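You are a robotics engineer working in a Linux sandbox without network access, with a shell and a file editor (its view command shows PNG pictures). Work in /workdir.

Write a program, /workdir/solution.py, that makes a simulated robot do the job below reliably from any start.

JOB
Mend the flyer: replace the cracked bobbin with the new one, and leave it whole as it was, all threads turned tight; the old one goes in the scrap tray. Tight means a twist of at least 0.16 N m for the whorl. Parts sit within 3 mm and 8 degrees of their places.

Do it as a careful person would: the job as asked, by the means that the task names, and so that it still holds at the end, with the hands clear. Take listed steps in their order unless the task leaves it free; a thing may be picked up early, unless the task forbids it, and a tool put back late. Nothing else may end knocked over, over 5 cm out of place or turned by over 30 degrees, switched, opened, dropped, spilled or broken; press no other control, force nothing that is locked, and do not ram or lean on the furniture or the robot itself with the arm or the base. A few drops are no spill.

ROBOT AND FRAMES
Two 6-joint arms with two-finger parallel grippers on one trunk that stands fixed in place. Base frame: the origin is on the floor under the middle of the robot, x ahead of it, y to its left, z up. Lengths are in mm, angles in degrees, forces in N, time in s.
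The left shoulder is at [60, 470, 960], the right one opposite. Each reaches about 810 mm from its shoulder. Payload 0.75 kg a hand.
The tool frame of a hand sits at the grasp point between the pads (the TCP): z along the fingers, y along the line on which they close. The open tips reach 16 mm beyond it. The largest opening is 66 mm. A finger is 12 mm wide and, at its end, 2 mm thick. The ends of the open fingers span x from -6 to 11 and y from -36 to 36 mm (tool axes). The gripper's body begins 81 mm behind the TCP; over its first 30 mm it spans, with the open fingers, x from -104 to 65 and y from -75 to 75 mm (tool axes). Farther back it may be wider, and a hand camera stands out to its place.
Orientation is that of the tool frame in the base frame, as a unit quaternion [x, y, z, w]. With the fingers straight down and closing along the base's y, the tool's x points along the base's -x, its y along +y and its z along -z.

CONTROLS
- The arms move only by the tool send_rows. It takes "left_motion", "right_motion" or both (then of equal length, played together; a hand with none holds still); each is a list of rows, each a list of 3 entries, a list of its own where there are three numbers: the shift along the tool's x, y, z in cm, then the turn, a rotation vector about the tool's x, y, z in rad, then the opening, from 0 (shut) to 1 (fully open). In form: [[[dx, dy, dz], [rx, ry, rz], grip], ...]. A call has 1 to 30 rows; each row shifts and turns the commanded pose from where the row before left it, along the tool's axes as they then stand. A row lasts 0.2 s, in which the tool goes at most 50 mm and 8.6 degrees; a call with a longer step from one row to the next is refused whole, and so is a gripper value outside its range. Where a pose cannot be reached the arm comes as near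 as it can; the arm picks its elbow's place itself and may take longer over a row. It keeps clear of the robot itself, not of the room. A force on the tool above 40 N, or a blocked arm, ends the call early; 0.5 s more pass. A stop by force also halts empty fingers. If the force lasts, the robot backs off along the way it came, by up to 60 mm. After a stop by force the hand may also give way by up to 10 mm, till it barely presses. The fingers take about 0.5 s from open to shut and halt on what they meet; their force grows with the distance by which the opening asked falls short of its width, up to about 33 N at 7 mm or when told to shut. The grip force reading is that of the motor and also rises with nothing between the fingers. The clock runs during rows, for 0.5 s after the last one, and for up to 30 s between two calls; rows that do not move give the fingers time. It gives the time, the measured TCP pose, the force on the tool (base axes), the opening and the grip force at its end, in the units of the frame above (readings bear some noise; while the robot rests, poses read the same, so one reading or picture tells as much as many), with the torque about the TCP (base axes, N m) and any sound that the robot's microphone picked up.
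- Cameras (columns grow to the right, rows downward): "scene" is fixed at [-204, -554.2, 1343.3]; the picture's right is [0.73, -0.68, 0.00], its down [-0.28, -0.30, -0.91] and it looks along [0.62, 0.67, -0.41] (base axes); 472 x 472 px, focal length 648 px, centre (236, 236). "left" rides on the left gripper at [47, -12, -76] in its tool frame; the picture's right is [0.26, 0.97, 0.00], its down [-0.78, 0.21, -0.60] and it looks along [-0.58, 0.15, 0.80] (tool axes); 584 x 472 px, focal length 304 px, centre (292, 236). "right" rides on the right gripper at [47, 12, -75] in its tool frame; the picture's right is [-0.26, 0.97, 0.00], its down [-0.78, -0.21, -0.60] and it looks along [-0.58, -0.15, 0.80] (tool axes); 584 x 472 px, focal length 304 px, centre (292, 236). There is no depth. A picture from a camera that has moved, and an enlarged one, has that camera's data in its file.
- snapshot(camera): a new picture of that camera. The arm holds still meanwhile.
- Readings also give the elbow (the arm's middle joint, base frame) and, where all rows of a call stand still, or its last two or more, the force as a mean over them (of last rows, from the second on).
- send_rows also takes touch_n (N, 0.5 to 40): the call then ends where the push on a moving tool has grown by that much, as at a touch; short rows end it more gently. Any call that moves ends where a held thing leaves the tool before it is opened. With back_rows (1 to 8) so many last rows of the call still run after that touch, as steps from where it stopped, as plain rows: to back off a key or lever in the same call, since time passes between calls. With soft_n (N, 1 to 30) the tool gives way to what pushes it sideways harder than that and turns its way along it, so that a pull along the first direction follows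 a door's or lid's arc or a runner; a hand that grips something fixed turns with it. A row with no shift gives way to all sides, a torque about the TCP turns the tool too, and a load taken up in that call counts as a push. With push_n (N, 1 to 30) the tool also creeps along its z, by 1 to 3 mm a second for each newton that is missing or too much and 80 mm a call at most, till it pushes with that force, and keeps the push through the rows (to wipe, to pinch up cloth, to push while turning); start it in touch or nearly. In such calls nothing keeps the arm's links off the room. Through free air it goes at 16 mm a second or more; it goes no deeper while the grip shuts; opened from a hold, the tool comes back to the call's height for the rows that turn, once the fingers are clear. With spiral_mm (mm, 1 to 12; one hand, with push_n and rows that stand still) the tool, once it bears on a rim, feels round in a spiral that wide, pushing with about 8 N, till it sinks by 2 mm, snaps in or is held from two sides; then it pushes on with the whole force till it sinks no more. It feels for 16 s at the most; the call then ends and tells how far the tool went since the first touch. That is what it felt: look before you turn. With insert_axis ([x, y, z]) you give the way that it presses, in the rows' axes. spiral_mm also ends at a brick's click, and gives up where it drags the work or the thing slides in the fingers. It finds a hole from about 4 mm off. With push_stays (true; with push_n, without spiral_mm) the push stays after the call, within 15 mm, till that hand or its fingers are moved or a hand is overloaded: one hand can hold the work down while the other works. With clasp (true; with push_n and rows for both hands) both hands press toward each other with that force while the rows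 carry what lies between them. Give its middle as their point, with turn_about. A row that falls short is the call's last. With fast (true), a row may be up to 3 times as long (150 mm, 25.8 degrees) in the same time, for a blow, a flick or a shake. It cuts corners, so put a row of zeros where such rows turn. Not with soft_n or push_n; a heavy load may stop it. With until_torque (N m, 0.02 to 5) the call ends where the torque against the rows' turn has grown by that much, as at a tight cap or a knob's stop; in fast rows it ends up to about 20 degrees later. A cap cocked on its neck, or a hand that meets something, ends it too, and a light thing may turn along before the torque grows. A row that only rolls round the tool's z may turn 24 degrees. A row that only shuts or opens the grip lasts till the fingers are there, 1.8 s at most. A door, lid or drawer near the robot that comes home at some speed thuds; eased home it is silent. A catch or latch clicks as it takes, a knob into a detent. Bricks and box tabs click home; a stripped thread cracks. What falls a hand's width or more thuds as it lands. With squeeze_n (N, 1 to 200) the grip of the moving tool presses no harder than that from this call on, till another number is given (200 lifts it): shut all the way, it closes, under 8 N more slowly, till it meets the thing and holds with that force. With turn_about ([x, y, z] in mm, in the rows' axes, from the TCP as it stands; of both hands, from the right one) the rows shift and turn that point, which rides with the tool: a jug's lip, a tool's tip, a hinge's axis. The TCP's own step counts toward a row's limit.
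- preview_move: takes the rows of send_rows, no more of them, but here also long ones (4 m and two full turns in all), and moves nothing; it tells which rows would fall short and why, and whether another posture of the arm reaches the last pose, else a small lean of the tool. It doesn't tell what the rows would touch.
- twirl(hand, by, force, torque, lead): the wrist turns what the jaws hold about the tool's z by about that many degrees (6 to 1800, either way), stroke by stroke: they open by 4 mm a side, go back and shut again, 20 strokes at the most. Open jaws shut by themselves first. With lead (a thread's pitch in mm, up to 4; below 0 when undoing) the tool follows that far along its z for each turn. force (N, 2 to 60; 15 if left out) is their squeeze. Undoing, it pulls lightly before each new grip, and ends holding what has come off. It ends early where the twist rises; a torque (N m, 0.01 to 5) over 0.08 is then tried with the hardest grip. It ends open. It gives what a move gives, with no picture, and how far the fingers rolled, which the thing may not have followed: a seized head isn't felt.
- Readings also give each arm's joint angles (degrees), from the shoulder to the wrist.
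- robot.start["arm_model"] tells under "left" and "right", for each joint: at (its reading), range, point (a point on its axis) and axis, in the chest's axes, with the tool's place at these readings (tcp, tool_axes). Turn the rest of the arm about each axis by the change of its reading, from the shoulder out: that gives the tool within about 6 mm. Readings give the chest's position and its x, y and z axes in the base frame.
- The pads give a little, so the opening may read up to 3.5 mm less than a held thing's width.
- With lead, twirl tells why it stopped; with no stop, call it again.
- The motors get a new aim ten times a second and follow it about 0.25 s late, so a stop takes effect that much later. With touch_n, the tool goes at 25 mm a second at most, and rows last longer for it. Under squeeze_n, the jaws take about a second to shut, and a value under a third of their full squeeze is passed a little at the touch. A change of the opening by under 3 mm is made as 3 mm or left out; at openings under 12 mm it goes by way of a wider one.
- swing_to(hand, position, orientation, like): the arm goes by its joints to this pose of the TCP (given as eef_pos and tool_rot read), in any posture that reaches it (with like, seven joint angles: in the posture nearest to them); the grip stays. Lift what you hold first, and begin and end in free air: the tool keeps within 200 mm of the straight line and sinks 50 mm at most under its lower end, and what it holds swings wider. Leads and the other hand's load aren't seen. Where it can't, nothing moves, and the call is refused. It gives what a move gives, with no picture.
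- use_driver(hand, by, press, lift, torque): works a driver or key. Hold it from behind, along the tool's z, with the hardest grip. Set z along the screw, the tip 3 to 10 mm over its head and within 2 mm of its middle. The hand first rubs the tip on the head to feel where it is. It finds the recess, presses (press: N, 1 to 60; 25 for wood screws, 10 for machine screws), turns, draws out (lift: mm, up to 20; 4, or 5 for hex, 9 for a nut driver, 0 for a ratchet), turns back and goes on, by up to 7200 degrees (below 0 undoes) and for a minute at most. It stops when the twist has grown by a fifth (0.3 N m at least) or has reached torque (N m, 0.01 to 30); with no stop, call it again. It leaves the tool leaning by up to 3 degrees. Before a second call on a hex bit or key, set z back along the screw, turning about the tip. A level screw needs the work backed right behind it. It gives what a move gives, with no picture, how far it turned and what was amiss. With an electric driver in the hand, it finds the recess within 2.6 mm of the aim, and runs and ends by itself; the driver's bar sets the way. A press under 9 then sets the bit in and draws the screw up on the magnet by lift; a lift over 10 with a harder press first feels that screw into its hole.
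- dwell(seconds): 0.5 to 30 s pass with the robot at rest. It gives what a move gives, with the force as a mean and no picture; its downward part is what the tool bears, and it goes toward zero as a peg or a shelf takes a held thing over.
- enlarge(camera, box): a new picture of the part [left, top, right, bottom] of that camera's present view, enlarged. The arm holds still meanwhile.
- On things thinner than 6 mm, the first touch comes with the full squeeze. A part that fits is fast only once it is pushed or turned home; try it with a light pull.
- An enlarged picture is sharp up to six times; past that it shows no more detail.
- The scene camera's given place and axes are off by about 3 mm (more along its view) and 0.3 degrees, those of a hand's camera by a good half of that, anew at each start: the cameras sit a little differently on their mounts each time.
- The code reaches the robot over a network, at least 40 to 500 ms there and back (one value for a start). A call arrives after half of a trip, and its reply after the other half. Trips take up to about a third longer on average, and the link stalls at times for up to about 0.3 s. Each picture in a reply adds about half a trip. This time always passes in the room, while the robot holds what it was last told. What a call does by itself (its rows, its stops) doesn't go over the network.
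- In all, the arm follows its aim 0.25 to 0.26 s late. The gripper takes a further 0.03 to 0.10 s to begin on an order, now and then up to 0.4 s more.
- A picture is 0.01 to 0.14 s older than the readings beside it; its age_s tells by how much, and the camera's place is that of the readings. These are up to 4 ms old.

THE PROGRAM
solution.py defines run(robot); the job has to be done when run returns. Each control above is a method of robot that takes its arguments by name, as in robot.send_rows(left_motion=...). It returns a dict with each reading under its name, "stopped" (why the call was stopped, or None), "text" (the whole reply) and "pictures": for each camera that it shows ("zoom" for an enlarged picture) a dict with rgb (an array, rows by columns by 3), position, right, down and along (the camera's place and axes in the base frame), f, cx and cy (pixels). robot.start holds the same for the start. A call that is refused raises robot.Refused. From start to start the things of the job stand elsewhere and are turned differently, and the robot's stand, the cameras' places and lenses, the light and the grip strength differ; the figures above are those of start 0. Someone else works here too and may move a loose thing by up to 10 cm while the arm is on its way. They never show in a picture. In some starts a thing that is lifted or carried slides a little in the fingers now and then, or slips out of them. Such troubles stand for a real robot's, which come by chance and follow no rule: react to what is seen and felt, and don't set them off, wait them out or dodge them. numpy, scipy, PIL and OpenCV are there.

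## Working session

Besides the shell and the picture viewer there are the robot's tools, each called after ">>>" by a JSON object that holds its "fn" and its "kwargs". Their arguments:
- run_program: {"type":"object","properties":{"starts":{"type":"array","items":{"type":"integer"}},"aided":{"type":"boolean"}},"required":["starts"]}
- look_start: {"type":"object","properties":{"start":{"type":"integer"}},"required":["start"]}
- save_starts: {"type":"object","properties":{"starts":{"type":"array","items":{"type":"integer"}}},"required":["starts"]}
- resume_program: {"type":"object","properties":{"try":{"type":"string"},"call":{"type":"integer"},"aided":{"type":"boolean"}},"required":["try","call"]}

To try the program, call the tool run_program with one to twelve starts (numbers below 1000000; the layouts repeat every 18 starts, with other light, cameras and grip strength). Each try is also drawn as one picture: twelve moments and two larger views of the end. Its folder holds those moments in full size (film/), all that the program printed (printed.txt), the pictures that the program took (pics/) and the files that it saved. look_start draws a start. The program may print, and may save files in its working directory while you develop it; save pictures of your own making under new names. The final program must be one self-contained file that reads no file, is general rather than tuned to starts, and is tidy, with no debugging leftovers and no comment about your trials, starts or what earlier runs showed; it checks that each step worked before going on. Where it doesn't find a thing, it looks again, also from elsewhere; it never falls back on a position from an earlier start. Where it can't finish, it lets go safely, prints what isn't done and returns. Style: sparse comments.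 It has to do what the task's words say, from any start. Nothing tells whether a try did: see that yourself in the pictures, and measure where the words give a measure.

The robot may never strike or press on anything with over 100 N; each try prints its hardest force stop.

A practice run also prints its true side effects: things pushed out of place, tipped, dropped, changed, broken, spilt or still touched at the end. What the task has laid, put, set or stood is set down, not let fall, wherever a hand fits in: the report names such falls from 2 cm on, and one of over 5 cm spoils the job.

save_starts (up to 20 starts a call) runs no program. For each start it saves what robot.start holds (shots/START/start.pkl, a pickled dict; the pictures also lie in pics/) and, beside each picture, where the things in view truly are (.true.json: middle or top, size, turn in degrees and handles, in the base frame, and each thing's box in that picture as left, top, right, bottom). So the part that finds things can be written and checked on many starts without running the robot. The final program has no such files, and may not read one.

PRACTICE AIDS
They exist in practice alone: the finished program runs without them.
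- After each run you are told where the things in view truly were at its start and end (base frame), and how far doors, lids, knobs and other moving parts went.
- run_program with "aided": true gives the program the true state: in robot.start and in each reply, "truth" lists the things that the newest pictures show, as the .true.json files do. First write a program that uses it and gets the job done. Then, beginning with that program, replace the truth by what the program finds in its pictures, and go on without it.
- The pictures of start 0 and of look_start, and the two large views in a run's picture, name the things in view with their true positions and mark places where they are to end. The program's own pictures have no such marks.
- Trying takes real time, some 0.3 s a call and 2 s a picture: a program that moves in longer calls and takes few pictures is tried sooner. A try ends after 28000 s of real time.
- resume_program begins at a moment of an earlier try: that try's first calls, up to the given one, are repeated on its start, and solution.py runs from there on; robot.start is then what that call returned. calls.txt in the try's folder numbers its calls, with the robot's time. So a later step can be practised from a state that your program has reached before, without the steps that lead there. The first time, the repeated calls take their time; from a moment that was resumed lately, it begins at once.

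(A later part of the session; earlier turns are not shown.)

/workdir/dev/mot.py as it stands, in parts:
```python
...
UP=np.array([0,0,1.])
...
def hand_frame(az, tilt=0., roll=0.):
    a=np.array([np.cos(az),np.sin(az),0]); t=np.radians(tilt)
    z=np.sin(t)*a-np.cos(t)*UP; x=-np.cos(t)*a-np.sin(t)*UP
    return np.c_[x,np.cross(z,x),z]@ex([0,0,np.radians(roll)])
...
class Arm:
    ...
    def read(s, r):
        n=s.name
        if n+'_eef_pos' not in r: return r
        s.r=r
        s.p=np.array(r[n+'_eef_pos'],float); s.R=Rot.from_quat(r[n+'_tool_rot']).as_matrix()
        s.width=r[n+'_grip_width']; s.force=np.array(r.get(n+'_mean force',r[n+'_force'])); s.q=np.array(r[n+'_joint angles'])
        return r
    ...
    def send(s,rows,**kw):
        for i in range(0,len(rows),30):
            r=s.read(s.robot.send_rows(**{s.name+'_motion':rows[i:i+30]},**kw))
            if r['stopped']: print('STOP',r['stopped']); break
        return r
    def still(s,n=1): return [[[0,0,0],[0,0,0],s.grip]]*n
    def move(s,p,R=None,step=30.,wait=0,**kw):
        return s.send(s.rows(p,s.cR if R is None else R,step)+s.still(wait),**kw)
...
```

```bash
cd /workdir; cat runs/004_start3/printed.txt | head -52; cat > dev/mont.py <<'EOF'
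import sys,pickle,numpy as np
from PIL import Image, ImageDraw
def load(f):
    if f.endswith('.pkl'): return Image.fromarray(np.asarray(pickle.load(open(f,'rb'))['pic']['rgb']).astype('uint8'))
    return Image.open(f).convert('RGB')
def mont(ims,out,cols=3,names=None,scale=1):
    ims=[Image.fromarray(i) if isinstance(i,np.ndarray) else i for i in ims]
    if scale!=1: ims=[i.resize((int(i.size[0]*scale),int(i.size[1]*scale)),Image.LANCZOS) for i in ims]
    w=max(i.size[0] for i in ims); h=max(i.size[1] for i in ims)
    M=Image.new('RGB',(w*min(cols,len(ims)),h*((len(ims)+cols-1)//cols))); D=ImageDraw.Draw(M)
    for k,im in enumerate(ims):
        M.paste(im,((k%cols)*w,(k//cols)*h))
        if names: D.rectangle([(k%cols)*w,(k//cols)*h,(k%cols)*w+6*len(names[k])+6,(k//cols)*h+13],fill=(0,0,0)); D.text(((k%cols)*w+3,(k//cols)*h+1),names[k],fill=(255,255,0))
    M.save(out)
if __name__=='__main__':
    out=sys.argv[1]; cols=int(sys.argv[2]); sc=float(sys.argv[3]); fs=sys.argv[4:]
    mont([load(f) for f in fs],out,cols,[f.split('/')[-1] for f in fs],sc)
EOF
cd runs/004_start3; python3 ../../dev/mont.py ../../pics/m.png 3 1 a.pkl b.pkl c.pkl cz.pkl roll90.pkl roll-90.pkl tilt30.pkl tilt60.pkl tz.pkl
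```

```text
right t 2.9 p [ 302.5 -400.5 1147.4] p-cmd [ 2.5 -0.5 -2.6] rot-cmd [0.34 0.34 0.  ] q [ 15.7 -17.8   0.   91.7   0.4 106.3  15.8] F [4.8 1.4 3.3] w 65.9 0.0 T [-0.01, -0.13, -0.02]
a t 5.1 p [ 374.4  119.6 1073.7] p-cmd [-2.    0.21  0.7 ] rot-cmd [-0.16  0.2  -0.12] q [ 48.   24.4   0.   53.2   0.2 102.5   0. ] F [-5.1  5.9 -4.5] w 65.9 0.2 T [-0.15, -0.09, 0.02]
a2 t 7.3 p [ 375.1  119.5 1073.9] p-cmd [-1.3   0.11  0.9 ] rot-cmd [-0.1   0.05 -0.07] q [ 48.   24.5   0.   53.    0.1 102.6   0. ] F [-5.35  5.69 -3.85] w 65.9 0.0 T [-0.09, -0.06, -0.01]
b t 8.4 p [ 400.7   91.  1039.2] p-cmd [-2.5  1.3  1.2] rot-cmd [ 0.29  0.37 -0.07] q [ 48.   34.4   0.   43.1   0.1 103.    0. ] F [-5.6  6.7 -4.4] w 65.9 0.0 T [0.02, 0.16, -0.02]
c t 10.0 p [ 428.8   59.6 1003.9] p-cmd [-1.2 -0.4 -1.1] rot-cmd [ 0.49  0.54 -0.22] q [ 48.1  53.    0.   15.4   0.  112.4   0. ] F [-2.3  2.7 -1.2] w 65.9 0.1 T [-0.09, -0.03, -0.01]
b 1 [ 1.05 -1.08 36.3 ] [ 0.  1. 42.] [ 48.   54.    0.   14.1   0.  112.7   0. ] [ 1.  -0.9  1. ]
b 1 [ 1.   -0.23 41.5 ] [ 0.  2. 42.] [ 47.9  53.4   0.   14.4   0.  112.4  -0.1] [-2.6  2.  -0.4]
b 1 [ 2.99  1.07 27.2 ] [ 0.  3. 42.] [ 47.8  54.5   0.   15.2   0.  111.8  -0.2] [ 3.2 -3.3 -0.4]
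b 1 [ 1.23  2.26 33.4 ] [ 0.  4. 42.] [ 47.7  53.9   0.   15.1   0.  112.2  -0.3] [-2.4  1.1 -2.1]
b 1 [ 1.77  2.71 29.9 ] [ 0.  5. 42.] [ 47.6  54.5   0.   14.6   0.  112.3  -0.4] [ 2.4 -2.4 -0.1]
b -1 [ 1.71  2.64 27.1 ] [ 0.  4. 42.] [ 47.6  54.5   0.   15.2   0.  112.   -0.4] [ 3.7 -3.2  0.5]
b -1 [ 1.34  2.83 23.1 ] [ 0.  3. 42.] [ 47.6  53.9   0.   17.3   0.  111.   -0.4] [ 5.1 -5.5  0.3]
b -1 [ 1.62  2.84 28.4 ] [ 0.  2. 42.] [ 47.6  54.    0.   16.    0.  111.7  -0.4] [-1.2  1.4 -1.9]
b -1 [ 1.37  2.27 28.1 ] [ 0.  1. 42.] [ 47.7  54.    0.   15.9   0.  111.7  -0.4] [ 3.5 -2.7  0.1]
b -1 [ 1.53  0.5  24.7 ] [ 0.  0. 42.] [ 47.9  53.8   0.   17.1   0.  111.1  -0.2] [ 6.  -5.   0.9]
b -1 [ 1.64 -0.27 28.2 ] [-0. -1. 42.] [ 47.9  54.    0.   16.1   0.  111.6  -0.1] [ 3.2 -3.3  0. ]
b -1 [ 1.6  -0.91 28.2 ] [-0. -2. 42.] [ 48.   53.9   0.   16.1   0.  111.6  -0.1] [ 2.6 -3.1 -0.4]
b 1 [ 0.55 -1.03 39.8 ] [-0. -1. 42.] [ 48.   53.4   0.   14.9   0.  112.4  -0.1] [-1.9  2.5 -1.1]
b 1 [ 0.69 -1.03 40.1 ] [ 0.  0. 42.] [ 48.   53.5   0.   14.6   0.  112.5  -0.1] [ 0.5 -0.1  1.2]
a 1 [ 0.98 -1.15 33.3 ] [-1. -0. 42.] [ 48.   53.9   0.   15.2   0.  112.2  -0.1] [ 2.9 -2.6  0.6]
a 1 [-0.02 -1.06 25.2 ] [-2. -0. 42.] [ 48.   51.8   0.   20.8   0.  109.3   0. ] [ 6.6 -6.9  1.6]
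a 1 [-1.5  -1.07 21.4 ] [-3. -0. 42.] [ 48.   51.5   0.   22.4   0.  108.8   0. ] [ 4.  -3.9  0. ]
a 1 [-1.29 -0.99 23.8 ] [-4. -0. 42.] [ 48.   50.7   0.   23.3   0.  108.2   0. ] [ 7.6 -8.1  3.1]
a 1 [-3.06 -1.01 24.  ] [-5. -0. 42.] [ 48.   49.4   0.   25.8   0.  106.9   0. ] [ 8.7 -8.9  2.3]
a -1 [-1.66 -0.79 26.2 ] [-4. -0. 42.] [ 48.   50.    0.   24.2   0.  107.6   0. ] [-1.1  0.9 -2.2]
a -1 [-1.58 -0.86 26.6 ] [-3. -0. 42.] [ 48.   50.    0.   24.    0.  107.7   0. ] [-2.2  3.5 -3.3]
a -1 [-0.17 -0.79 33.3 ] [-2. -0. 42.] [ 48.   50.8   0.   21.3   0.  108.9   0. ] [-1.2  0.7 -0.7]
a -1 [-0.03 -0.78 33.5 ] [-1. -0. 42.] [ 48.   51.    0.   20.8   0.  109.2   0. ] [-2.6  2.1 -2.6]
a -1 [ 1.66 -0.69 42.5 ] [ 0.  0. 42.] [ 48.   52.1   0.   16.8   0.  110.9  -0.1] [ 1.2 -1.2  0.6]
a -1 [ 1.6  -0.77 42.3 ] [ 1.  0. 42.] [ 48.   52.1   0.   16.8   0.  110.9  -0.1] [ 0.1 -0.5  0.4]
a -1 [ 1.1  -0.72 42.2 ] [ 2.  0. 42.] [ 48.   52.7   0.   15.6   0.  111.8  -0.1] [-3.7  3.7 -0.8]
a 1 [ 1.24 -0.72 42.2 ] [ 1.  0. 42.] [ 48.   52.8   0.   15.6   0.  111.8  -0.1] [-2.8  3.4 -0.8]
a 1 [ 1.17 -0.65 42.3 ] [ 0.  0. 42.] [ 48.   52.8   0.   15.5   0.  111.8  -0.1] [-2.   3.3 -1.3]
z 1 [ 1.31 -0.78 38.1 ] [ 0.  0. 41.] [ 48.   53.1   0.   15.8   0.  111.7  -0.1] [ 0.7 -2.5  1.3]
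z 1 [ 1.37 -0.57 33.4 ] [ 0.  0. 40.] [ 48.   52.8   0.   17.3   0.  110.9  -0.1] [ 3.  -2.4  1.5]
z 1 [ 0.67 -0.6  27.8 ] [ 0.  0. 39.] [ 48.   51.9   0.   20.2   0.  109.4   0. ] [ 2.4 -2.6  0.7]
z 1 [ 0.81 -0.6  27.9 ] [ 0.  0. 38.] [ 48.   52.1   0.   19.8   0.  109.6   0. ] [ 1.7 -0.9  0.2]
z 1 [ 1.16 -0.51 28.  ] [ 0.  0. 37.] [ 48.   51.9   0.   20.1   0.  109.3   0. ] [ 2.3 -2.1  0.8]
z -1 [ 1.09 -0.58 28.  ] [ 0.  0. 38.] [ 48.   51.8   0.   20.4   0.  109.2   0. ] [ 2.5 -3.8  1.7]
z -1 [ 1.09 -0.58 28.  ] [ 0.  0. 39.] [ 48.   51.8   0.   20.4   0.  109.2   0. ] [ 2.2 -3.1  0.6]
z -1 [ 1.23 -0.57 28.2 ] [ 0.  0. 40.] [ 48.   52.    0.   20.    0.  109.4   0. ] [ 2.1 -1.2 -1.1]
z -1 [ 1.45 -0.63 30.3 ] [ 0.  0. 41.] [ 48.   52.8   0.   17.9   0.  110.6  -0.1] [-2.6  2.2 -2.7]
z -1 [ 0.96 -0.73 34.7 ] [ 0.  0. 42.] [ 48.   53.    0.   16.7   0.  111.3  -0.1] [-2.5  3.  -1.8]
z -1 [ 0.46 -0.68 45.4 ] [ 0.  0. 43.] [ 48.   52.6   0.   15.2   0.  112.1  -0.1] [-2.9  3.9 -1.1]
z -1 [ 0.03 -0.56 44.3 ] [ 0.  0. 44.] [ 48.   53.2   0.   14.3   0.  112.7  -0.1] [-2.6  3.5  0. ]
z 1 [ 1.24 -0.72 30.2 ] [ 0.  0. 43.] [ 48.   54.7   0.   14.2   0.  112.7  -0.1] [ 1.8 -2.3 -0.5]
z 1 [ 1.95 -0.82 23.5 ] [ 0.  0. 42.] [ 48.   54.8   0.   15.4   0.  112.   -0.1] [ 3.3 -4.3  0. ]
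  goto t 52.6 p [ 430.3   58.4 1002.2] p-cmd [  1.   -3.6 -14.3] rot-cmd [ 0.63  0.85 -0.19] q [ 48.   47.7   0.   26.    0.1 105.3   0. ] F [ 6.  -6.1  2.1] w 65.9 0.1 T [-0.01, -0.04, 0.01]
  goto t 53.6 p [ 429.    61.1 1006.6] p-cmd [ 0.  -2.5 -5.7] rot-cmd [ 0.4   0.33 -0.25] q [ 48.   47.9   0.   24.7  -0.2 106.9  -0.1] F [-4.1  3.3 -2.2] w 65.9 0.1 T [-0.12, -0.05, 0.01]
  goto t 54.5 p [ 429.2   61.3 1005.5] p-cmd [-0.8 -1.2  1.8] rot-cmd [-0.05 -0.1  -0.22] q [ 47.9  47.5   0.   25.8   0.  106.2   0. ] F [ 2.  -2.4  3.1] w 65.9 0.1 T [0.15, 0.13, 0.02]
  goto end t 55.5 p [430.1  60.9 999.3] p-cmd [-0.7 -0.3  3.1] rot-cmd [-0.2  -0.16 -0.19] q [ 47.9  48.2   0.   25.7   0.  106.1  -0.1] F [-1.7  1.7  0.3] w 65.9 0.1 T [0.09, 0.13, 0.0]
roll45 t 58.2 p [430.7  59.8 992.9] p-cmd [-0.1 -1.4 -3.3] rot-cmd [0.5  0.47 0.18] q [ 47.9  49.7   0.   24.    0.  107.  -44.9] F [-4.6  4.9 -3. ] w 65.9 0.1 T [-0.06, -0.02, -0.03]
```

View /workdir/pics/m.png

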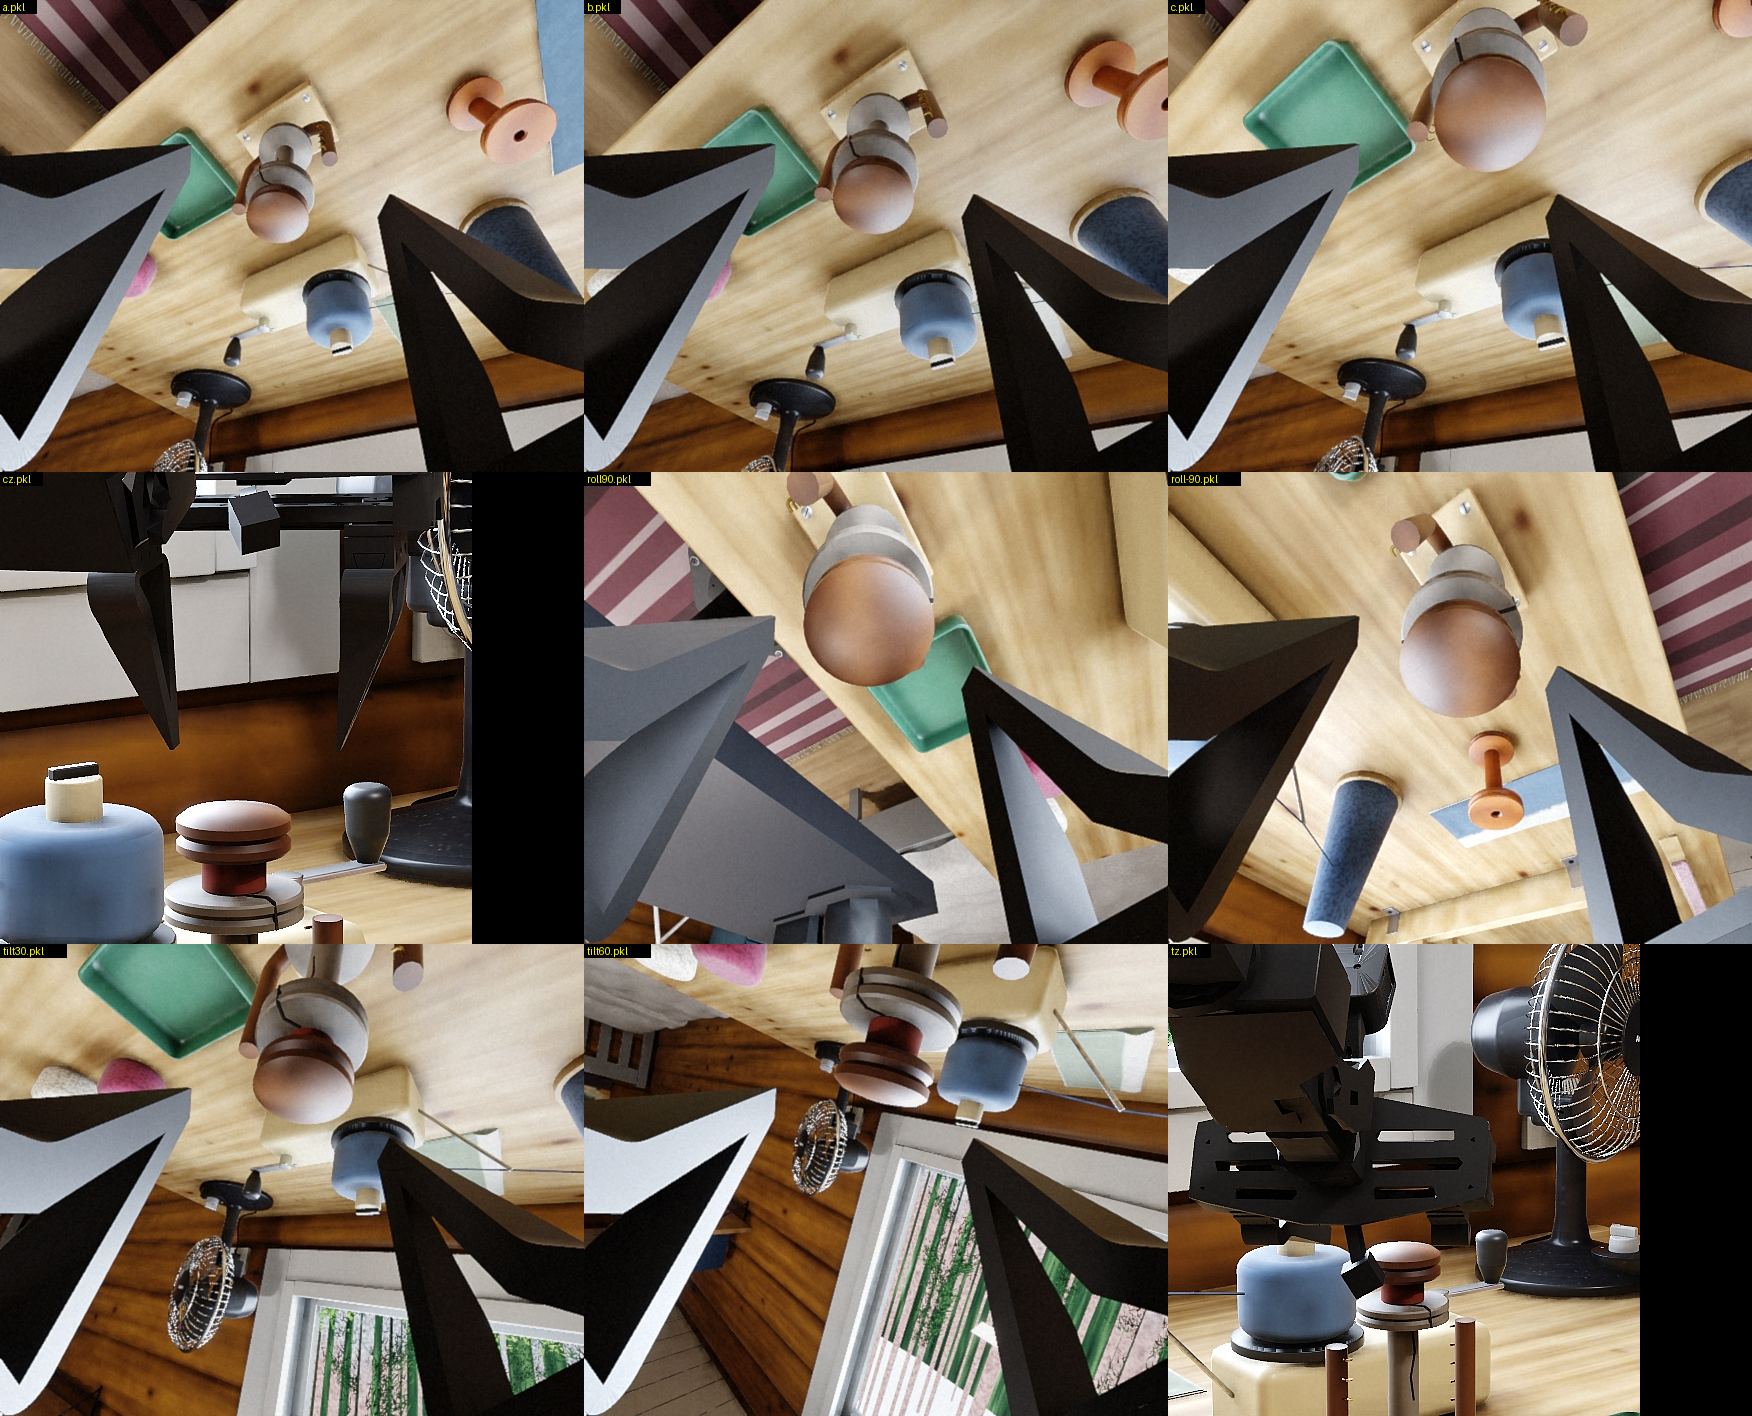

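```bash
cd /workdir; cat > solution.py <<'EOF'
import sys; sys.path.insert(0,'/workdir/dev')
from mot import *
def run(robot):
    T = {t['name']: t for t in robot.start['truth']}
    L,Rr=Arm(robot,'left'),Arm(robot,'right')
    W=np.array(T['whorl']['centre'])
    Rr.move([300,-400,1150],hand_frame(0))
    az=L.az(W); a=np.array([np.cos(az),np.sin(az),0]); b=np.cross(UP,a); B=np.array([a,b,UP])
    def pr(t): print(t,L.r['clock'],B@(L.cp-P),B@(L.p-L.cp),L.q,B@L.force)
    for P,R in [(W+[0,0,110],hand_frame(az,50)),(W-30*a+[0,0,50],hand_frame(az,0))]:
        L.move(P,R); pr('arrive')
        for i in range(5): L.send(L.still(1)); pr('still')
        for i in range(3): L.read(robot.dwell(seconds=1)); pr('dwell')
        for d,nm in [(b,'b'),(-a,'a'),(-UP,'z')]:
            for sg in [1,1,1,1,1,-1,-1,-1,-1,-1,-1,-1,1,1]:
                L.move(L.cp+sg*d*1.0); pr(nm+str(sg))
        for i in range(4):
            L.move(P+[0,0,15],step=3); pr('up')
            L.move(P,step=3); pr('down')
EOF
```

```text
(no output)
```

>>> {"fn": "run_program", "kwargs": {"starts": [3], "aided": true}}

```text
start 3: the program ran to its end; ended at 138 s after 119 calls; force stops 0; side effects: none; picture: runs/005_start3/film.png
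truly, at the start (base frame, mm): new bobbin middle [514.0, 253.0, 830.0], turned 18.0 degrees; leather collar middle [430.0, 60.0, 945.0], turned -90.0 degrees; whorl middle [430.0, 60.0, 963.0], turned -90.0 degrees; cracked bobbin middle [430.0, 60.0, 888.0], turned -90.0 degrees; scrap tray inside top [415.0, -105.0, 784.0], turned -90.0 degrees; scrap tray middle [415.0, -105.0, 795.0], turned -90.0 degrees; cake of yarn middle [480.0, -285.0, 807.0], turned -90.0 degrees; woven place mat middle [510.0, 374.0, 781.0], its own corners [[661.0, 318.0, 781.0], [660.0, 320.0, 783.0], [362.0, 322.0, 783.0], [361.0, 321.0, 781.0]], 52% lying open
truly, at the end (base frame, mm): new bobbin middle [514.0, 253.0, 830.0], turned 18.0 degrees; leather collar middle [430.0, 60.0, 945.0], turned -90.0 degrees; whorl middle [430.0, 60.0, 963.0], turned -90.0 degrees; cracked bobbin middle [430.0, 60.0, 888.0], turned -90.0 degrees; scrap tray inside top [415.0, -105.0, 784.0], turned -90.0 degrees; scrap tray middle [415.0, -105.0, 795.0], turned -90.0 degrees; yarn winder crank middle [650.0, -165.0, 882.0], turned to 0.0 degrees (shut 0.0, open 360.0); cake of yarn middle [440.0, -405.0, 807.0], turned -90.0 degrees; cone of yarn middle [710.0, 240.0, 871.0], turned -90.0 degrees; fourth handwork table drawer middle [500.0, 171.0, 655.0], slid to 0.0 (shut 0.0, open 340.0); woven place mat middle [510.0, 374.0, 781.0], its own corners [[661.0, 318.0, 781.0], [660.0, 320.0, 783.0], [362.0, 322.0, 783.0], [361.0, 321.0, 781.0]], 52% lying open; cake of yarn middle [480.0, -285.0, 807.0], turned -90.0 degrees; fifth handwork table drawer middle [501.0, -135.0, 655.0], slid to 0.0 (shut 0.0, open 340.0)
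truly, parts that move: yarn winder crank turns from 0 (shut) to 360 (open) degrees: 0 at the start, 0 to 0 on the way, 0 at the end; fourth handwork table drawer slides from 0 (shut) to 340 (open) mm: 0 at the start, 0 to 0 on the way, 0 at the end; fifth handwork table drawer slides from 0 (shut) to 340 (open) mm: 0 at the start, 0 to 0 on the way, 0 at the end
0.33  -3.6 ]
a-1 107.8 [2. 0. 0.] [-0.36 -0.53  1.  ] [48.  37.   0.  43.4  0.  99.6 -0.1] [-10.73  -0.55  -3.3 ]
a1 108.8 [1. 0. 0.] [ 0.84 -0.45  1.  ] [48.  37.1  0.  43.3  0.  99.6 -0.1] [1.63 0.01 0.9 ]
a1 109.8 [0. 0. 0.] [ 1.84 -0.45  0.8 ] [48.  37.1  0.  43.3  0.  99.6 -0.1] [ 1.64 -0.27  1.7 ]
z1 110.8 [ 0.  0. -1.] [ 1.43 -0.76 -1.4 ] [48.  37.1  0.  43.9  0.  99.3 -0.1] [3.72 0.69 3.1 ]
z1 111.7 [ 0.  0. -2.] [ 1.23 -0.84 -1.4 ] [48.  37.   0.  44.2  0.  99.1 -0.1] [4.88 0.18 2.3 ]
z1 112.7 [ 0.  0. -3.] [ 1.14 -0.63 -2.  ] [48.  37.   0.  44.5  0.  98.9 -0.1] [6.35 0.47 2.6 ]
z1 113.6 [ 0.  0. -4.] [ 1.29 -0.62 -2.2 ] [48.  37.   0.  44.8  0.  98.7 -0.1] [4.86 0.46 2.  ]
z1 114.6 [ 0.  0. -5.] [ 1.29 -0.76 -2.4 ] [48.  37.   0.  45.   0.  98.4 -0.1] [ 6.67 -0.22  2.6 ]
z-1 115.6 [ 0.  0. -4.] [ 1.36 -0.69 -3.6 ] [48.  37.   0.  45.1  0.  98.4 -0.1] [1.98 0.1  0.9 ]
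z-1 116.5 [ 0.  0. -3.] [ 1.36 -0.69 -4.7 ] [48.  37.   0.  45.1  0.  98.4 -0.1] [-1.02  0.66 -1.1 ]
z-1 117.5 [ 0.  0. -2.] [ 0.94 -0.71 -5.5 ] [48.  37.   0.  45.   0.  98.6 -0.1] [-5.02 -0.19 -3.2 ]
z-1 118.4 [ 0.  0. -1.] [ 0.3  -0.67 -6.5 ] [48.  37.   0.  45.   0.  98.8 -0.1] [-6.03  0.19 -3.2 ]
z-1 119.4 [0. 0. 0.] [ 0.45 -0.81 -6.5 ] [48.  37.1  0.  44.7  0.  98.9 -0.1] [-7.61 -0.67 -3.4 ]
z-1 120.3 [0. 0. 1.] [ 0.44 -0.67 -5.6 ] [48.  37.1  0.  44.3  0.  99.3 -0.1] [-8.15  0.22 -4.8 ]
z-1 121.3 [0. 0. 2.] [ 0.59 -0.8  -4.4 ] [48.  37.1  0.  43.8  0.  99.6 -0.1] [-8.44  0.35 -3.7 ]
z1 122.3 [0. 0. 1.] [ 0.65 -0.73 -3.2 ] [48.  37.1  0.  43.8  0.  99.6 -0.1] [-6.35 -0.47 -3.2 ]
z1 123.2 [0. 0. 0.] [ 0.72 -0.65 -2.4 ] [48.  37.1  0.  43.9  0.  99.5 -0.1] [5.01 0.33 2.5 ]
up 125.0 [ 0.  0. 15.] [ 0.22 -0.47  0.6 ] [ 48.   37.5   0.   39.6   0.  102.9  -0.1] [-10.29   0.53  -3.5 ]
down 126.8 [0. 0. 0.] [ 1.5  -0.68 -2.8 ] [48.  37.2  0.  43.8  0.  99.5 -0.1] [6.95 1.14 2.5 ]
up 128.6 [ 0.  0. 15.] [ 0.29 -0.53 -0.7 ] [ 48.   37.6   0.   39.8   0.  102.7  -0.1] [-10.32  -0.39  -4.9 ]
down 130.3 [0. 0. 0.] [ 1.57 -0.61 -2.3 ] [48.  37.3  0.  43.5  0.  99.6 -0.1] [5.64 0.43 2.3 ]
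up 132.2 [ 0.  0. 15.] [-0.13 -0.7  -1.6 ] [ 48.   37.6   0.   40.    0.  102.7  -0.1] [-9.77 -0.08 -4.1 ]
down 134.0 [0. 0. 0.] [ 1.49 -0.54 -3.2 ] [48.  37.3  0.  43.7  0.  99.5 -0.1] [6.65 0.06 3.  ]
up 135.7 [ 0.  0. 15.] [ 0.07 -0.47 -2.  ] [ 48.   37.6   0.   40.    0.  102.7  -0.1] [-8.69 -0.37 -4.  ]
down 137.5 [0. 0. 0.] [ 1.49 -0.54 -3.1 ] [48.  37.3  0.  43.6  0.  99.5 -0.1] [ 6.29 -1.09  3.2 ]
```

```bash
cd /workdir; cat runs/005_start3/printed.txt
```

```text
arrive 5.6 [0. 0. 0.] [-1.67 -2.    6.2 ] [48.2  7.9  0.  90.  -0.1 32.   0.1] [1.55 0.08 2.3 ]
still 6.6 [0. 0. 0.] [-1.11 -1.83  6.1 ] [48.1  8.   0.  90.2  0.2 31.6  0. ] [ 0.88 -0.54  2.78]
still 7.5 [0. 0. 0.] [-1.33 -1.63  5.5 ] [48.1  8.   0.  90.2  0.2 31.6  0. ] [ 0.53 -0.71  2.61]
still 8.5 [0. 0. 0.] [-1.33 -1.63  5.2 ] [48.1  8.   0.  90.2  0.2 31.6  0. ] [ 0.44 -0.48  2.3 ]
still 9.5 [0. 0. 0.] [-1.41 -1.56  4.8 ] [48.1  8.   0.  90.3  0.2 31.6 -0.1] [-0.23 -0.64  1.56]
still 10.4 [0. 0. 0.] [-1.34 -1.48  4.5 ] [48.1  8.   0.  90.3  0.2 31.5 -0.1] [-0.34 -0.46  1.47]
dwell 12.2 [0. 0. 0.] [-0.92 -1.32  4.1 ] [48.   8.   0.  90.3  0.2 31.5 -0.1] [-0.72 -0.39  1.2 ]
dwell 14.0 [0. 0. 0.] [-0.93 -1.18  3.7 ] [48.   8.1  0.  90.3  0.2 31.5 -0.1] [-0.91 -0.34  1.17]
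dwell 15.7 [0. 0. 0.] [-1.08 -1.05  3.3 ] [48.   8.1  0.  90.4  0.2 31.5 -0.1] [-0.73 -0.3   0.82]
b1 16.7 [0. 1. 0.] [-1.   -2.11  3.1 ] [48.   8.1  0.  90.4  0.3 31.5 -0.2] [-0.55 -0.31 -0.1 ]
b1 17.6 [0. 2. 0.] [-1.16 -1.49  3.  ] [47.7  8.1  0.  90.4  0.7 31.5 -0.7] [-0.15  0.13  0.9 ]
b1 18.6 [0. 3. 0.] [-1.01 -1.28  2.6 ] [47.6  8.2  0.  90.4  1.  31.5 -1. ] [-1.84 -1.44  0.7 ]
b1 19.6 [0. 4. 0.] [-0.87 -2.13  2.5 ] [47.6  8.2  0.  90.4  1.  31.5 -1. ] [-2.45 -0.48  0.9 ]
b1 20.6 [0. 5. 0.] [-0.88 -1.65  2.4 ] [47.4  8.2  0.  90.4  1.3 31.5 -1.4] [-1.32 -0.42  1.1 ]
b-1 21.5 [0. 4. 0.] [-0.89 -0.51  2.3 ] [47.4  8.2  0.  90.4  1.3 31.5 -1.4] [-0.72  0.25  0.1 ]
b-1 22.5 [0. 3. 0.] [-0.83  0.85  2.2 ] [47.4  8.2  0.  90.4  1.1 31.5 -1.2] [-2.37  0.66  0.2 ]
b-1 23.4 [0. 2. 0.] [-0.81  1.43  2.2 ] [47.4  8.2  0.  90.4  1.  31.5 -1.1] [-3.04 -0.09 -0.4 ]
b-1 24.4 [0. 1. 0.] [-0.94  0.79  2.  ] [47.6  8.2  0.  90.4  0.6 31.5 -0.7] [-0.28 -0.01  0.8 ]
b-1 25.4 [0. 0. 0.] [-0.93  1.65  1.8 ] [47.6  8.2  0.  90.4  0.6 31.4 -0.7] [-0.5   0.05  0.4 ]
b-1 26.3 [-0. -1.  0.] [-0.79  1.31  1.7 ] [47.9  8.2  0.  90.4  0.3 31.4 -0.2] [-0.14 -0.01  0.8 ]
b-1 27.3 [-0. -2.  0.] [-0.87  1.03  1.6 ] [48.   8.3  0.  90.4  0.  31.4  0.1] [-3.85  0.51 -1.1 ]
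b1 28.2 [-0. -1.  0.] [-0.8  -0.03  1.6 ] [48.1  8.3  0.  90.4  0.  31.4  0.2] [-1.52  0.56  0.  ]
b1 29.2 [0. 0. 0.] [-0.78 -1.31  1.5 ] [48.1  8.3  0.  90.4  0.1 31.4  0.1] [-1.5   0.28  0.5 ]
a1 30.2 [-1. -0.  0.] [ 0.3  -1.52  1.3 ] [48.1  8.3  0.  90.4  0.2 31.4 -0.1] [ 1.01 -0.37  2.9 ]
a1 31.1 [-2. -0.  0.] [ 1.51 -1.44  1.  ] [48.   8.3  0.  90.4  0.2 31.4 -0.1] [2.05 0.03 1.9 ]
a1 32.1 [-3. -0.  0.] [ 1.36 -1.22 -1.5 ] [48.   8.3  0.  90.8  0.2 31.4 -0.1] [3.11 0.16 2.5 ]
a1 33.0 [-4. -0.  0.] [ 2.15 -1.16 -1.8 ] [48.   8.3  0.  90.8  0.2 31.4 -0.1] [2.52 0.55 2.5 ]
a1 34.0 [-5. -0.  0.] [ 2.02 -1.36 -4.8 ] [48.   8.3  0.  91.2  0.3 31.3 -0.1] [ 4.76 -0.25  2.5 ]
a-1 35.0 [-4. -0.  0.] [ 0.95 -1.29 -5.  ] [48.   8.3  0.  91.3  0.3 31.3 -0.1] [3.04 0.09 1.2 ]
a-1 35.9 [-3. -0.  0.] [-0.12 -1.22 -5.1 ] [48.   8.3  0.  91.3  0.3 31.3 -0.1] [ 0.45 -0.4   0.8 ]
a-1 36.9 [-2. -0.  0.] [-1.06 -1.15 -4.9 ] [48.   8.3  0.  91.3  0.3 31.3 -0.2] [-3.57  0.53 -1.7 ]
a-1 37.9 [-1. -0.  0.] [-1.85 -1.07 -4.6 ] [48.   8.3  0.  91.2  0.4 31.3 -0.3] [-3.61  0.03 -2.7 ]
a-1 38.8 [0. 0. 0.] [-1.87 -0.87 -2.3 ] [48.   8.3  0.  90.9  0.3 31.3 -0.2] [-5.07 -0.54 -3.1 ]
a-1 39.8 [1. 0. 0.] [-2.36 -1.06 -0.9 ] [48.   8.3  0.  90.7  0.3 31.3 -0.2] [-6.04  0.47 -1.9 ]
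a-1 40.8 [2. 0. 0.] [-2.37 -1.01  0.  ] [48.   8.4  0.  90.4  0.3 31.3 -0.2] [-6.36 -0.33 -2.8 ]
a1 41.7 [1. 0. 0.] [-1.02 -0.92 -0.2 ] [48.   8.5  0.  90.4  0.3 31.3 -0.2] [-4.74 -0.03 -1.1 ]
a1 42.7 [0. 0. 0.] [-0.02 -0.92 -0.1 ] [48.   8.5  0.  90.4  0.3 31.3 -0.2] [0.31 0.79 0.5 ]
z1 43.6 [ 0.  0. -1.] [ 0.04 -0.85  0.7 ] [48.   8.5  0.  90.4  0.4 31.3 -0.3] [1.55 0.22 1.7 ]
z1 44.6 [ 0.  0. -2.] [-0.03 -0.78  1.4 ] [47.9  8.5  0.  90.4  0.4 31.3 -0.3] [-0.57  0.11  0.5 ]
z1 45.6 [ 0.  0. -3.] [ 0.25 -0.77  2.6 ] [47.9  8.5  0.  90.4  0.4 31.1 -0.3] [1.87 0.87 1.7 ]
z1 46.5 [ 0.  0. -4.] [ 0.39 -0.76  3.3 ] [47.9  8.5  0.  90.5  0.4 31.  -0.3] [1.93 0.95 2.2 ]
z1 47.5 [ 0.  0. -5.] [ 0.53 -0.75  3.5 ] [47.9  8.5  0.  90.7  0.4 30.8 -0.3] [1.26 0.35 2.5 ]
z-1 48.5 [ 0.  0. -4.] [ 0.39 -0.76  2.2 ] [47.9  8.5  0.  90.7  0.4 30.7 -0.3] [-0.1   0.63  0.4 ]
z-1 49.4 [ 0.  0. -3.] [ 0.18 -0.7   0.8 ] [47.9  8.6  0.  90.7  0.4 30.7 -0.3] [-0.58  0.25  0.3 ]
z-1 50.4 [ 0.  0. -2.] [ 0.18 -0.7  -0.3 ] [47.9  8.6  0.  90.8  0.3 30.8 -0.3] [-0.52  0.47 -0.4 ]
z-1 51.4 [ 0.  0. -1.] [-0.18 -0.65 -1.7 ] [47.9  8.6  0.  90.7  0.3 30.9 -0.3] [-2.49  0.23 -0.7 ]
z-1 52.3 [0. 0. 0.] [-0.52 -0.88 -3.2 ] [47.9  8.6  0.  90.7  0.3 31.2 -0.2] [-2.59 -0.49 -1.6 ]
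z-1 53.3 [0. 0. 1.] [-0.6  -0.81 -4.1 ] [47.9  8.6  0.  90.7  0.3 31.2 -0.2] [-1.73  0.62 -0.9 ]
z-1 54.2 [0. 0. 2.] [-0.88 -0.82 -5.2 ] [47.9  8.6  0.  90.6  0.3 31.5 -0.2] [-4.31 -0.15 -2.2 ]
z1 55.2 [0. 0. 1.] [-0.74 -0.82 -3.9 ] [47.9  8.6  0.  90.6  0.3 31.5 -0.2] [-2.26 -0.12 -0.8 ]
z1 56.1 [0. 0. 0.] [-0.6  -0.81 -2.7 ] [47.9  8.6  0.  90.5  0.3 31.5 -0.2] [-1.95 -0.67 -1.3 ]
up 57.9 [ 0.  0. 15.] [ 0.24 -0.62 -8.1 ] [47.9  8.6  0.  88.5  0.3 33.9 -0.2] [-3.57  0.67 -2.3 ]
down 59.7 [0. 0. 0.] [ 0.88 -0.66  1.4 ] [47.9  8.6  0.  89.9  0.3 31.7 -0.2] [2.31 0.47 2.5 ]
up 61.5 [ 0.  0. 15.] [ 0.04 -0.71 -8.5 ] [47.9  8.6  0.  88.5  0.3 33.9 -0.2] [-3.95  1.   -3.4 ]
down 63.2 [0. 0. 0.] [ 1.02 -0.51  2.5 ] [47.9  8.6  0.  89.8  0.3 31.7 -0.2] [ 2.55 -0.01  1.7 ]
up 65.0 [ 0.  0. 15.] [ 0.17 -0.56 -8.2 ] [47.9  8.6  0.  88.5  0.3 33.9 -0.2] [-3.22  0.76 -2.  ]
down 66.7 [0. 0. 0.] [ 0.39 -0.62  0.8 ] [47.9  8.6  0.  90.   0.3 31.7 -0.3] [3.35 1.02 1.9 ]
up 68.5 [ 0.  0. 15.] [ 0.1  -0.49 -9.  ] [47.9  8.6  0.  88.6  0.3 33.8 -0.2] [-3.52 -0.46 -2.9 ]
down 70.2 [0. 0. 0.] [ 0.52 -0.47  0.8 ] [47.9  8.6  0.  90.   0.3 31.7 -0.2] [ 1.7  -0.05  1.7 ]
arrive 72.7 [0. 0. 0.] [-0.97 -0.88  1.4 ] [48.  36.2  0.  44.8  0.1 99.1  0. ] [-9.49 -1.27 -3.7 ]
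still 73.7 [0. 0. 0.] [-0.62 -0.79  1.4 ] [48.  36.2  0.  44.7  0.1 99.1 -0.1] [-9.87 -0.02 -3.44]
still 74.6 [0. 0. 0.] [-0.48 -0.78  1.6 ] [48.  36.3  0.  44.6  0.1 99.1 -0.1] [-9.07  0.07 -3.56]
still 75.6 [0. 0. 0.] [-0.33 -0.78  1.7 ] [48.  36.3  0.  44.6  0.1 99.1 -0.1] [-8.36  0.   -3.17]
still 76.5 [0. 0. 0.] [-0.33 -0.78  1.7 ] [48.  36.3  0.  44.5  0.1 99.1 -0.1] [-7.81  0.26 -2.86]
still 77.5 [0. 0. 0.] [-0.33 -0.78  1.7 ] [48.  36.3  0.  44.5  0.1 99.1 -0.1] [-6.83  0.17 -2.39]
dwell 79.3 [0. 0. 0.] [-0.19 -0.77  1.7 ] [48.  36.3  0.  44.4  0.1 99.2 -0.1] [-6.63  0.08 -2.13]
dwell 81.1 [0. 0. 0.] [-0.19 -0.77  1.7 ] [48.  36.4  0.  44.4  0.1 99.2 -0.1] [-5.97 -0.07 -1.66]
dwell 82.8 [0. 0. 0.] [-0.05 -0.76  1.6 ] [48.  36.4  0.  44.4  0.1 99.2 -0.1] [-5.03  0.19 -1.38]
b1 83.8 [-0.  1.  0.] [-0.05 -1.76  1.6 ] [48.  36.4  0.  44.3  0.1 99.2 -0.1] [-4.61  0.12 -1.8 ]
b1 84.7 [-0.  2.  0.] [ 0.28 -2.39  1.4 ] [47.9 36.4  0.  44.3  0.1 99.2 -0.1] [-3.69  0.24 -1.4 ]
b1 85.7 [-0.  3.  0.] [ 0.33 -1.55  1.5 ] [47.8 36.4  0.  44.3  0.1 99.2 -0.3] [-1.07  0.16 -0.4 ]
b1 86.7 [-0.  4.  0.] [ 0.37 -1.91  1.4 ] [47.7 36.5  0.  44.3  0.1 99.2 -0.3] [-3.36 -0.74 -0.4 ]
b1 87.6 [-0.  5.  0.] [ 0.27 -2.42  1.3 ] [47.6 36.5  0.  44.3  0.  99.2 -0.4] [-2.45 -0.48 -0.4 ]
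b-1 88.6 [-0.  4.  0.] [ 0.26 -1.28  1.3 ] [47.6 36.5  0.  44.3  0.  99.2 -0.4] [-3.63 -1.04 -0.7 ]
b-1 89.5 [-0.  3.  0.] [ 0.26 -0.28  1.2 ] [47.6 36.5  0.  44.3  0.  99.2 -0.4] [-4.68 -1.16 -1.5 ]
b-1 90.5 [-0.  2.  0.] [0.41 0.73 1.2 ] [47.6 36.5  0.  44.2  0.  99.2 -0.4] [-5.86 -0.23 -1.8 ]
b-1 91.5 [-0.  1.  0.] [0.43 1.31 1.2 ] [47.7 36.5  0.  44.2  0.  99.2 -0.4] [-8.27 -0.21 -2.  ]
b-1 92.4 [0. 0. 0.] [0.48 1.32 1.1 ] [47.8 36.5  0.  44.2  0.  99.2 -0.3] [-3.31 -0.38 -1.1 ]
b-1 93.4 [ 0. -1.  0.] [0.39 1.32 1.  ] [47.9 36.5  0.  44.2  0.  99.2 -0.2] [-3.91  0.3  -0.1 ]
b-1 94.3 [ 0. -2.  0.] [0.57 1.62 0.8 ] [48.  36.6  0.  44.2  0.  99.2 -0.1] [-3.35  0.47 -1.1 ]
b1 95.3 [ 0. -1.  0.] [ 0.67 -0.01  0.8 ] [48.  36.6  0.  44.1  0.  99.3 -0.1] [-7.99 -0.2  -3.8 ]
b1 96.3 [0. 0. 0.] [ 0.67 -1.01  0.9 ] [48.1 36.6  0.  44.1  0.  99.3 -0.1] [-4.94  1.09 -1.3 ]
a1 97.2 [-1. -0.  0.] [ 1.45 -0.95  0.3 ] [48.  36.6  0.  44.3  0.  99.2 -0.1] [ 4.33 -0.27  2.7 ]
a1 98.2 [-2. -0.  0.] [ 1.4  -1.07 -2.1 ] [48.  36.5  0.  44.8  0.  99.  -0.1] [ 5.92 -0.9   3.7 ]
a1 99.2 [-3. -0.  0.] [ 1.91 -1.17 -4.4 ] [48.  36.5  0.  45.3  0.  98.8 -0.1] [ 6.62 -0.72  2.6 ]
a1 100.2 [-4. -0.  0.] [ 1.77 -1.09 -7.2 ] [48.  36.5  0.  45.9  0.  98.6 -0.1] [ 7.51 -0.04  2.9 ]
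a1 101.1 [-5. -0.  0.] [ 1.98 -0.91 -9.9 ] [48.  36.4  0.  46.5  0.  98.3 -0.1] [ 8.36 -0.14  2.6 ]
a-1 102.1 [-4. -0.  0.] [  0.98  -0.91 -10.1 ] [48.  36.4  0.  46.6  0.  98.3 -0.1] [6.19 0.74 2.3 ]
a-1 103.0 [-3. -0.  0.] [-0.02 -0.91 -9.9 ] [48.  36.4  0.  46.5  0.  98.3 -0.1] [-0.9 -0.4 -1.8]
a-1 104.0 [-2. -0.  0.] [ 0.19 -0.92 -8.1 ] [48.  36.5  0.  46.1  0.  98.4 -0.1] [-5.48  0.64 -3.4 ]
a-1 105.0 [-1. -0.  0.] [ 0.03 -0.74 -4.8 ] [48.  36.5  0.  45.4  0.  98.7 -0.1] [-8.56 -0.23 -3.5 ]
a-1 105.9 [0. 0. 0.] [ 0.15 -0.54 -0.8 ] [48.  36.6  0.  44.5  0.  99.1 -0.1] [-9.49  0.08 -3.4 ]
a-1 106.9 [1. 0. 0.] [-0.27 -0.79  0.5 ] [48.  36.7  0.  44.   0.  99.3 -0.1] [-10.67  -0.33  -3.6 ]
a-1 107.8 [2. 0. 0.] [-0.36 -0.53  1.  ] [48.  37.   0.  43.4  0.  99.6 -0.1] [-10.73  -0.55  -3.3 ]
a1 108.8 [1. 0. 0.] [ 0.84 -0.45  1.  ] [48.  37.1  0.  43.3  0.  99.6 -0.1] [1.63 0.01 0.9 ]
a1 109.8 [0. 0. 0.] [ 1.84 -0.45  0.8 ] [48.  37.1  0.  43.3  0.  99.6 -0.1] [ 1.64 -0.27  1.7 ]
z1 110.8 [ 0.  0. -1.] [ 1.43 -0.76 -1.4 ] [48.  37.1  0.  43.9  0.  99.3 -0.1] [3.72 0.69 3.1 ]
z1 111.7 [ 0.  0. -2.] [ 1.23 -0.84 -1.4 ] [48.  37.   0.  44.2  0.  99.1 -0.1] [4.88 0.18 2.3 ]
z1 112.7 [ 0.  0. -3.] [ 1.14 -0.63 -2.  ] [48.  37.   0.  44.5  0.  98.9 -0.1] [6.35 0.47 2.6 ]
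z1 113.6 [ 0.  0. -4.] [ 1.29 -0.62 -2.2 ] [48.  37.   0.  44.8  0.  98.7 -0.1] [4.86 0.46 2.  ]
z1 114.6 [ 0.  0. -5.] [ 1.29 -0.76 -2.4 ] [48.  37.   0.  45.   0.  98.4 -0.1] [ 6.67 -0.22  2.6 ]
z-1 115.6 [ 0.  0. -4.] [ 1.36 -0.69 -3.6 ] [48.  37.   0.  45.1  0.  98.4 -0.1] [1.98 0.1  0.9 ]
z-1 116.5 [ 0.  0. -3.] [ 1.36 -0.69 -4.7 ] [48.  37.   0.  45.1  0.  98.4 -0.1] [-1.02  0.66 -1.1 ]
z-1 117.5 [ 0.  0. -2.] [ 0.94 -0.71 -5.5 ] [48.  37.   0.  45.   0.  98.6 -0.1] [-5.02 -0.19 -3.2 ]
z-1 118.4 [ 0.  0. -1.] [ 0.3  -0.67 -6.5 ] [48.  37.   0.  45.   0.  98.8 -0.1] [-6.03  0.19 -3.2 ]
z-1 119.4 [0. 0. 0.] [ 0.45 -0.81 -6.5 ] [48.  37.1  0.  44.7  0.  98.9 -0.1] [-7.61 -0.67 -3.4 ]
z-1 120.3 [0. 0. 1.] [ 0.44 -0.67 -5.6 ] [48.  37.1  0.  44.3  0.  99.3 -0.1] [-8.15  0.22 -4.8 ]
z-1 121.3 [0. 0. 2.] [ 0.59 -0.8  -4.4 ] [48.  37.1  0.  43.8  0.  99.6 -0.1] [-8.44  0.35 -3.7 ]
z1 122.3 [0. 0. 1.] [ 0.65 -0.73 -3.2 ] [48.  37.1  0.  43.8  0.  99.6 -0.1] [-6.35 -0.47 -3.2 ]
z1 123.2 [0. 0. 0.] [ 0.72 -0.65 -2.4 ] [48.  37.1  0.  43.9  0.  99.5 -0.1] [5.01 0.33 2.5 ]
up 125.0 [ 0.  0. 15.] [ 0.22 -0.47  0.6 ] [ 48.   37.5   0.   39.6   0.  102.9  -0.1] [-10.29   0.53  -3.5 ]
down 126.8 [0. 0. 0.] [ 1.5  -0.68 -2.8 ] [48.  37.2  0.  43.8  0.  99.5 -0.1] [6.95 1.14 2.5 ]
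up 128.6 [ 0.  0. 15.] [ 0.29 -0.53 -0.7 ] [ 48.   37.6   0.   39.8   0.  102.7  -0.1] [-10.32  -0.39  -4.9 ]
down 130.3 [0. 0. 0.] [ 1.57 -0.61 -2.3 ] [48.  37.3  0.  43.5  0.  99.6 -0.1] [5.64 0.43 2.3 ]
up 132.2 [ 0.  0. 15.] [-0.13 -0.7  -1.6 ] [ 48.   37.6   0.   40.    0.  102.7  -0.1] [-9.77 -0.08 -4.1 ]
down 134.0 [0. 0. 0.] [ 1.49 -0.54 -3.2 ] [48.  37.3  0.  43.7  0.  99.5 -0.1] [6.65 0.06 3.  ]
up 135.7 [ 0.  0. 15.] [ 0.07 -0.47 -2.  ] [ 48.   37.6   0.   40.    0.  102.7  -0.1] [-8.69 -0.37 -4.  ]
down 137.5 [0. 0. 0.] [ 1.49 -0.54 -3.1 ] [48.  37.3  0.  43.6  0.  99.5 -0.1] [ 6.29 -1.09  3.2 ]
```

```bash
cd /workdir; cat > dev/prof.py <<'EOF'
import sys,json,numpy as np,cv2
from PIL import Image
def loadpic(f):
    d=json.load(open(f[:-4]+'.json')); d={k:(np.array(v) if isinstance(v,list) else v) for k,v in d.items()}
    d['rgb']=np.array(Image.open(f).convert('RGB')); return d
def proj(p, X):
    d = np.asarray(X, float) - p['position']
    z = d @ p['along']
    return np.stack([p['cx'] + p['f'] * (d @ p['right']) / z, p['cy'] + p['f'] * (d @ p['down']) / z],-1)
def ortho(p,c,r0,r1,z0,z1,s=16):
    v=np.array(c,float)-p['position']; v[2]=0; v/=np.linalg.norm(v); h=np.array([v[1],-v[0],0])
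    rr,zz=np.meshgrid(np.arange(r0,r1,1/s),np.arange(z1,z0,-1/s))
    X=np.array([c[0],c[1],0])+rr[...,None]*h+zz[...,None]*np.array([0,0,1.])
    uv=(proj(p,X)-0.5).astype('float32')
    im=cv2.remap(p['rgb'],uv[...,0],uv[...,1],cv2.INTER_CUBIC)
    im=(255*(im/255.)**0.7).astype('uint8')
    for r in range(int(r0),int(r1)):
        x=int((r-r0)*s); cv2.line(im,(x,0),(x,14 if r%5==0 else 6),(0,255,0),1)
        if r%5==0: cv2.putText(im,str(r),(x-8,28),0,0.45,(0,255,0),1)
    for z in range(int(z0),int(z1)):
        y=int((z1-z)*s); cv2.line(im,(0,y),(14 if z%5==0 else 6,y),(0,255,0),1)
        if z%5==0: cv2.putText(im,str(z),(16,y+4),0,0.45,(0,255,0),1)
    return im
if __name__=='__main__':
    p=loadpic('runs/003_start3/pics/001_zoom.png')
    Image.fromarray(ortho(p,[430,60,0],-40,40,912,982)).save('pics/o1.png')
EOF
python3 dev/prof.py
```

```text
(no output)
```

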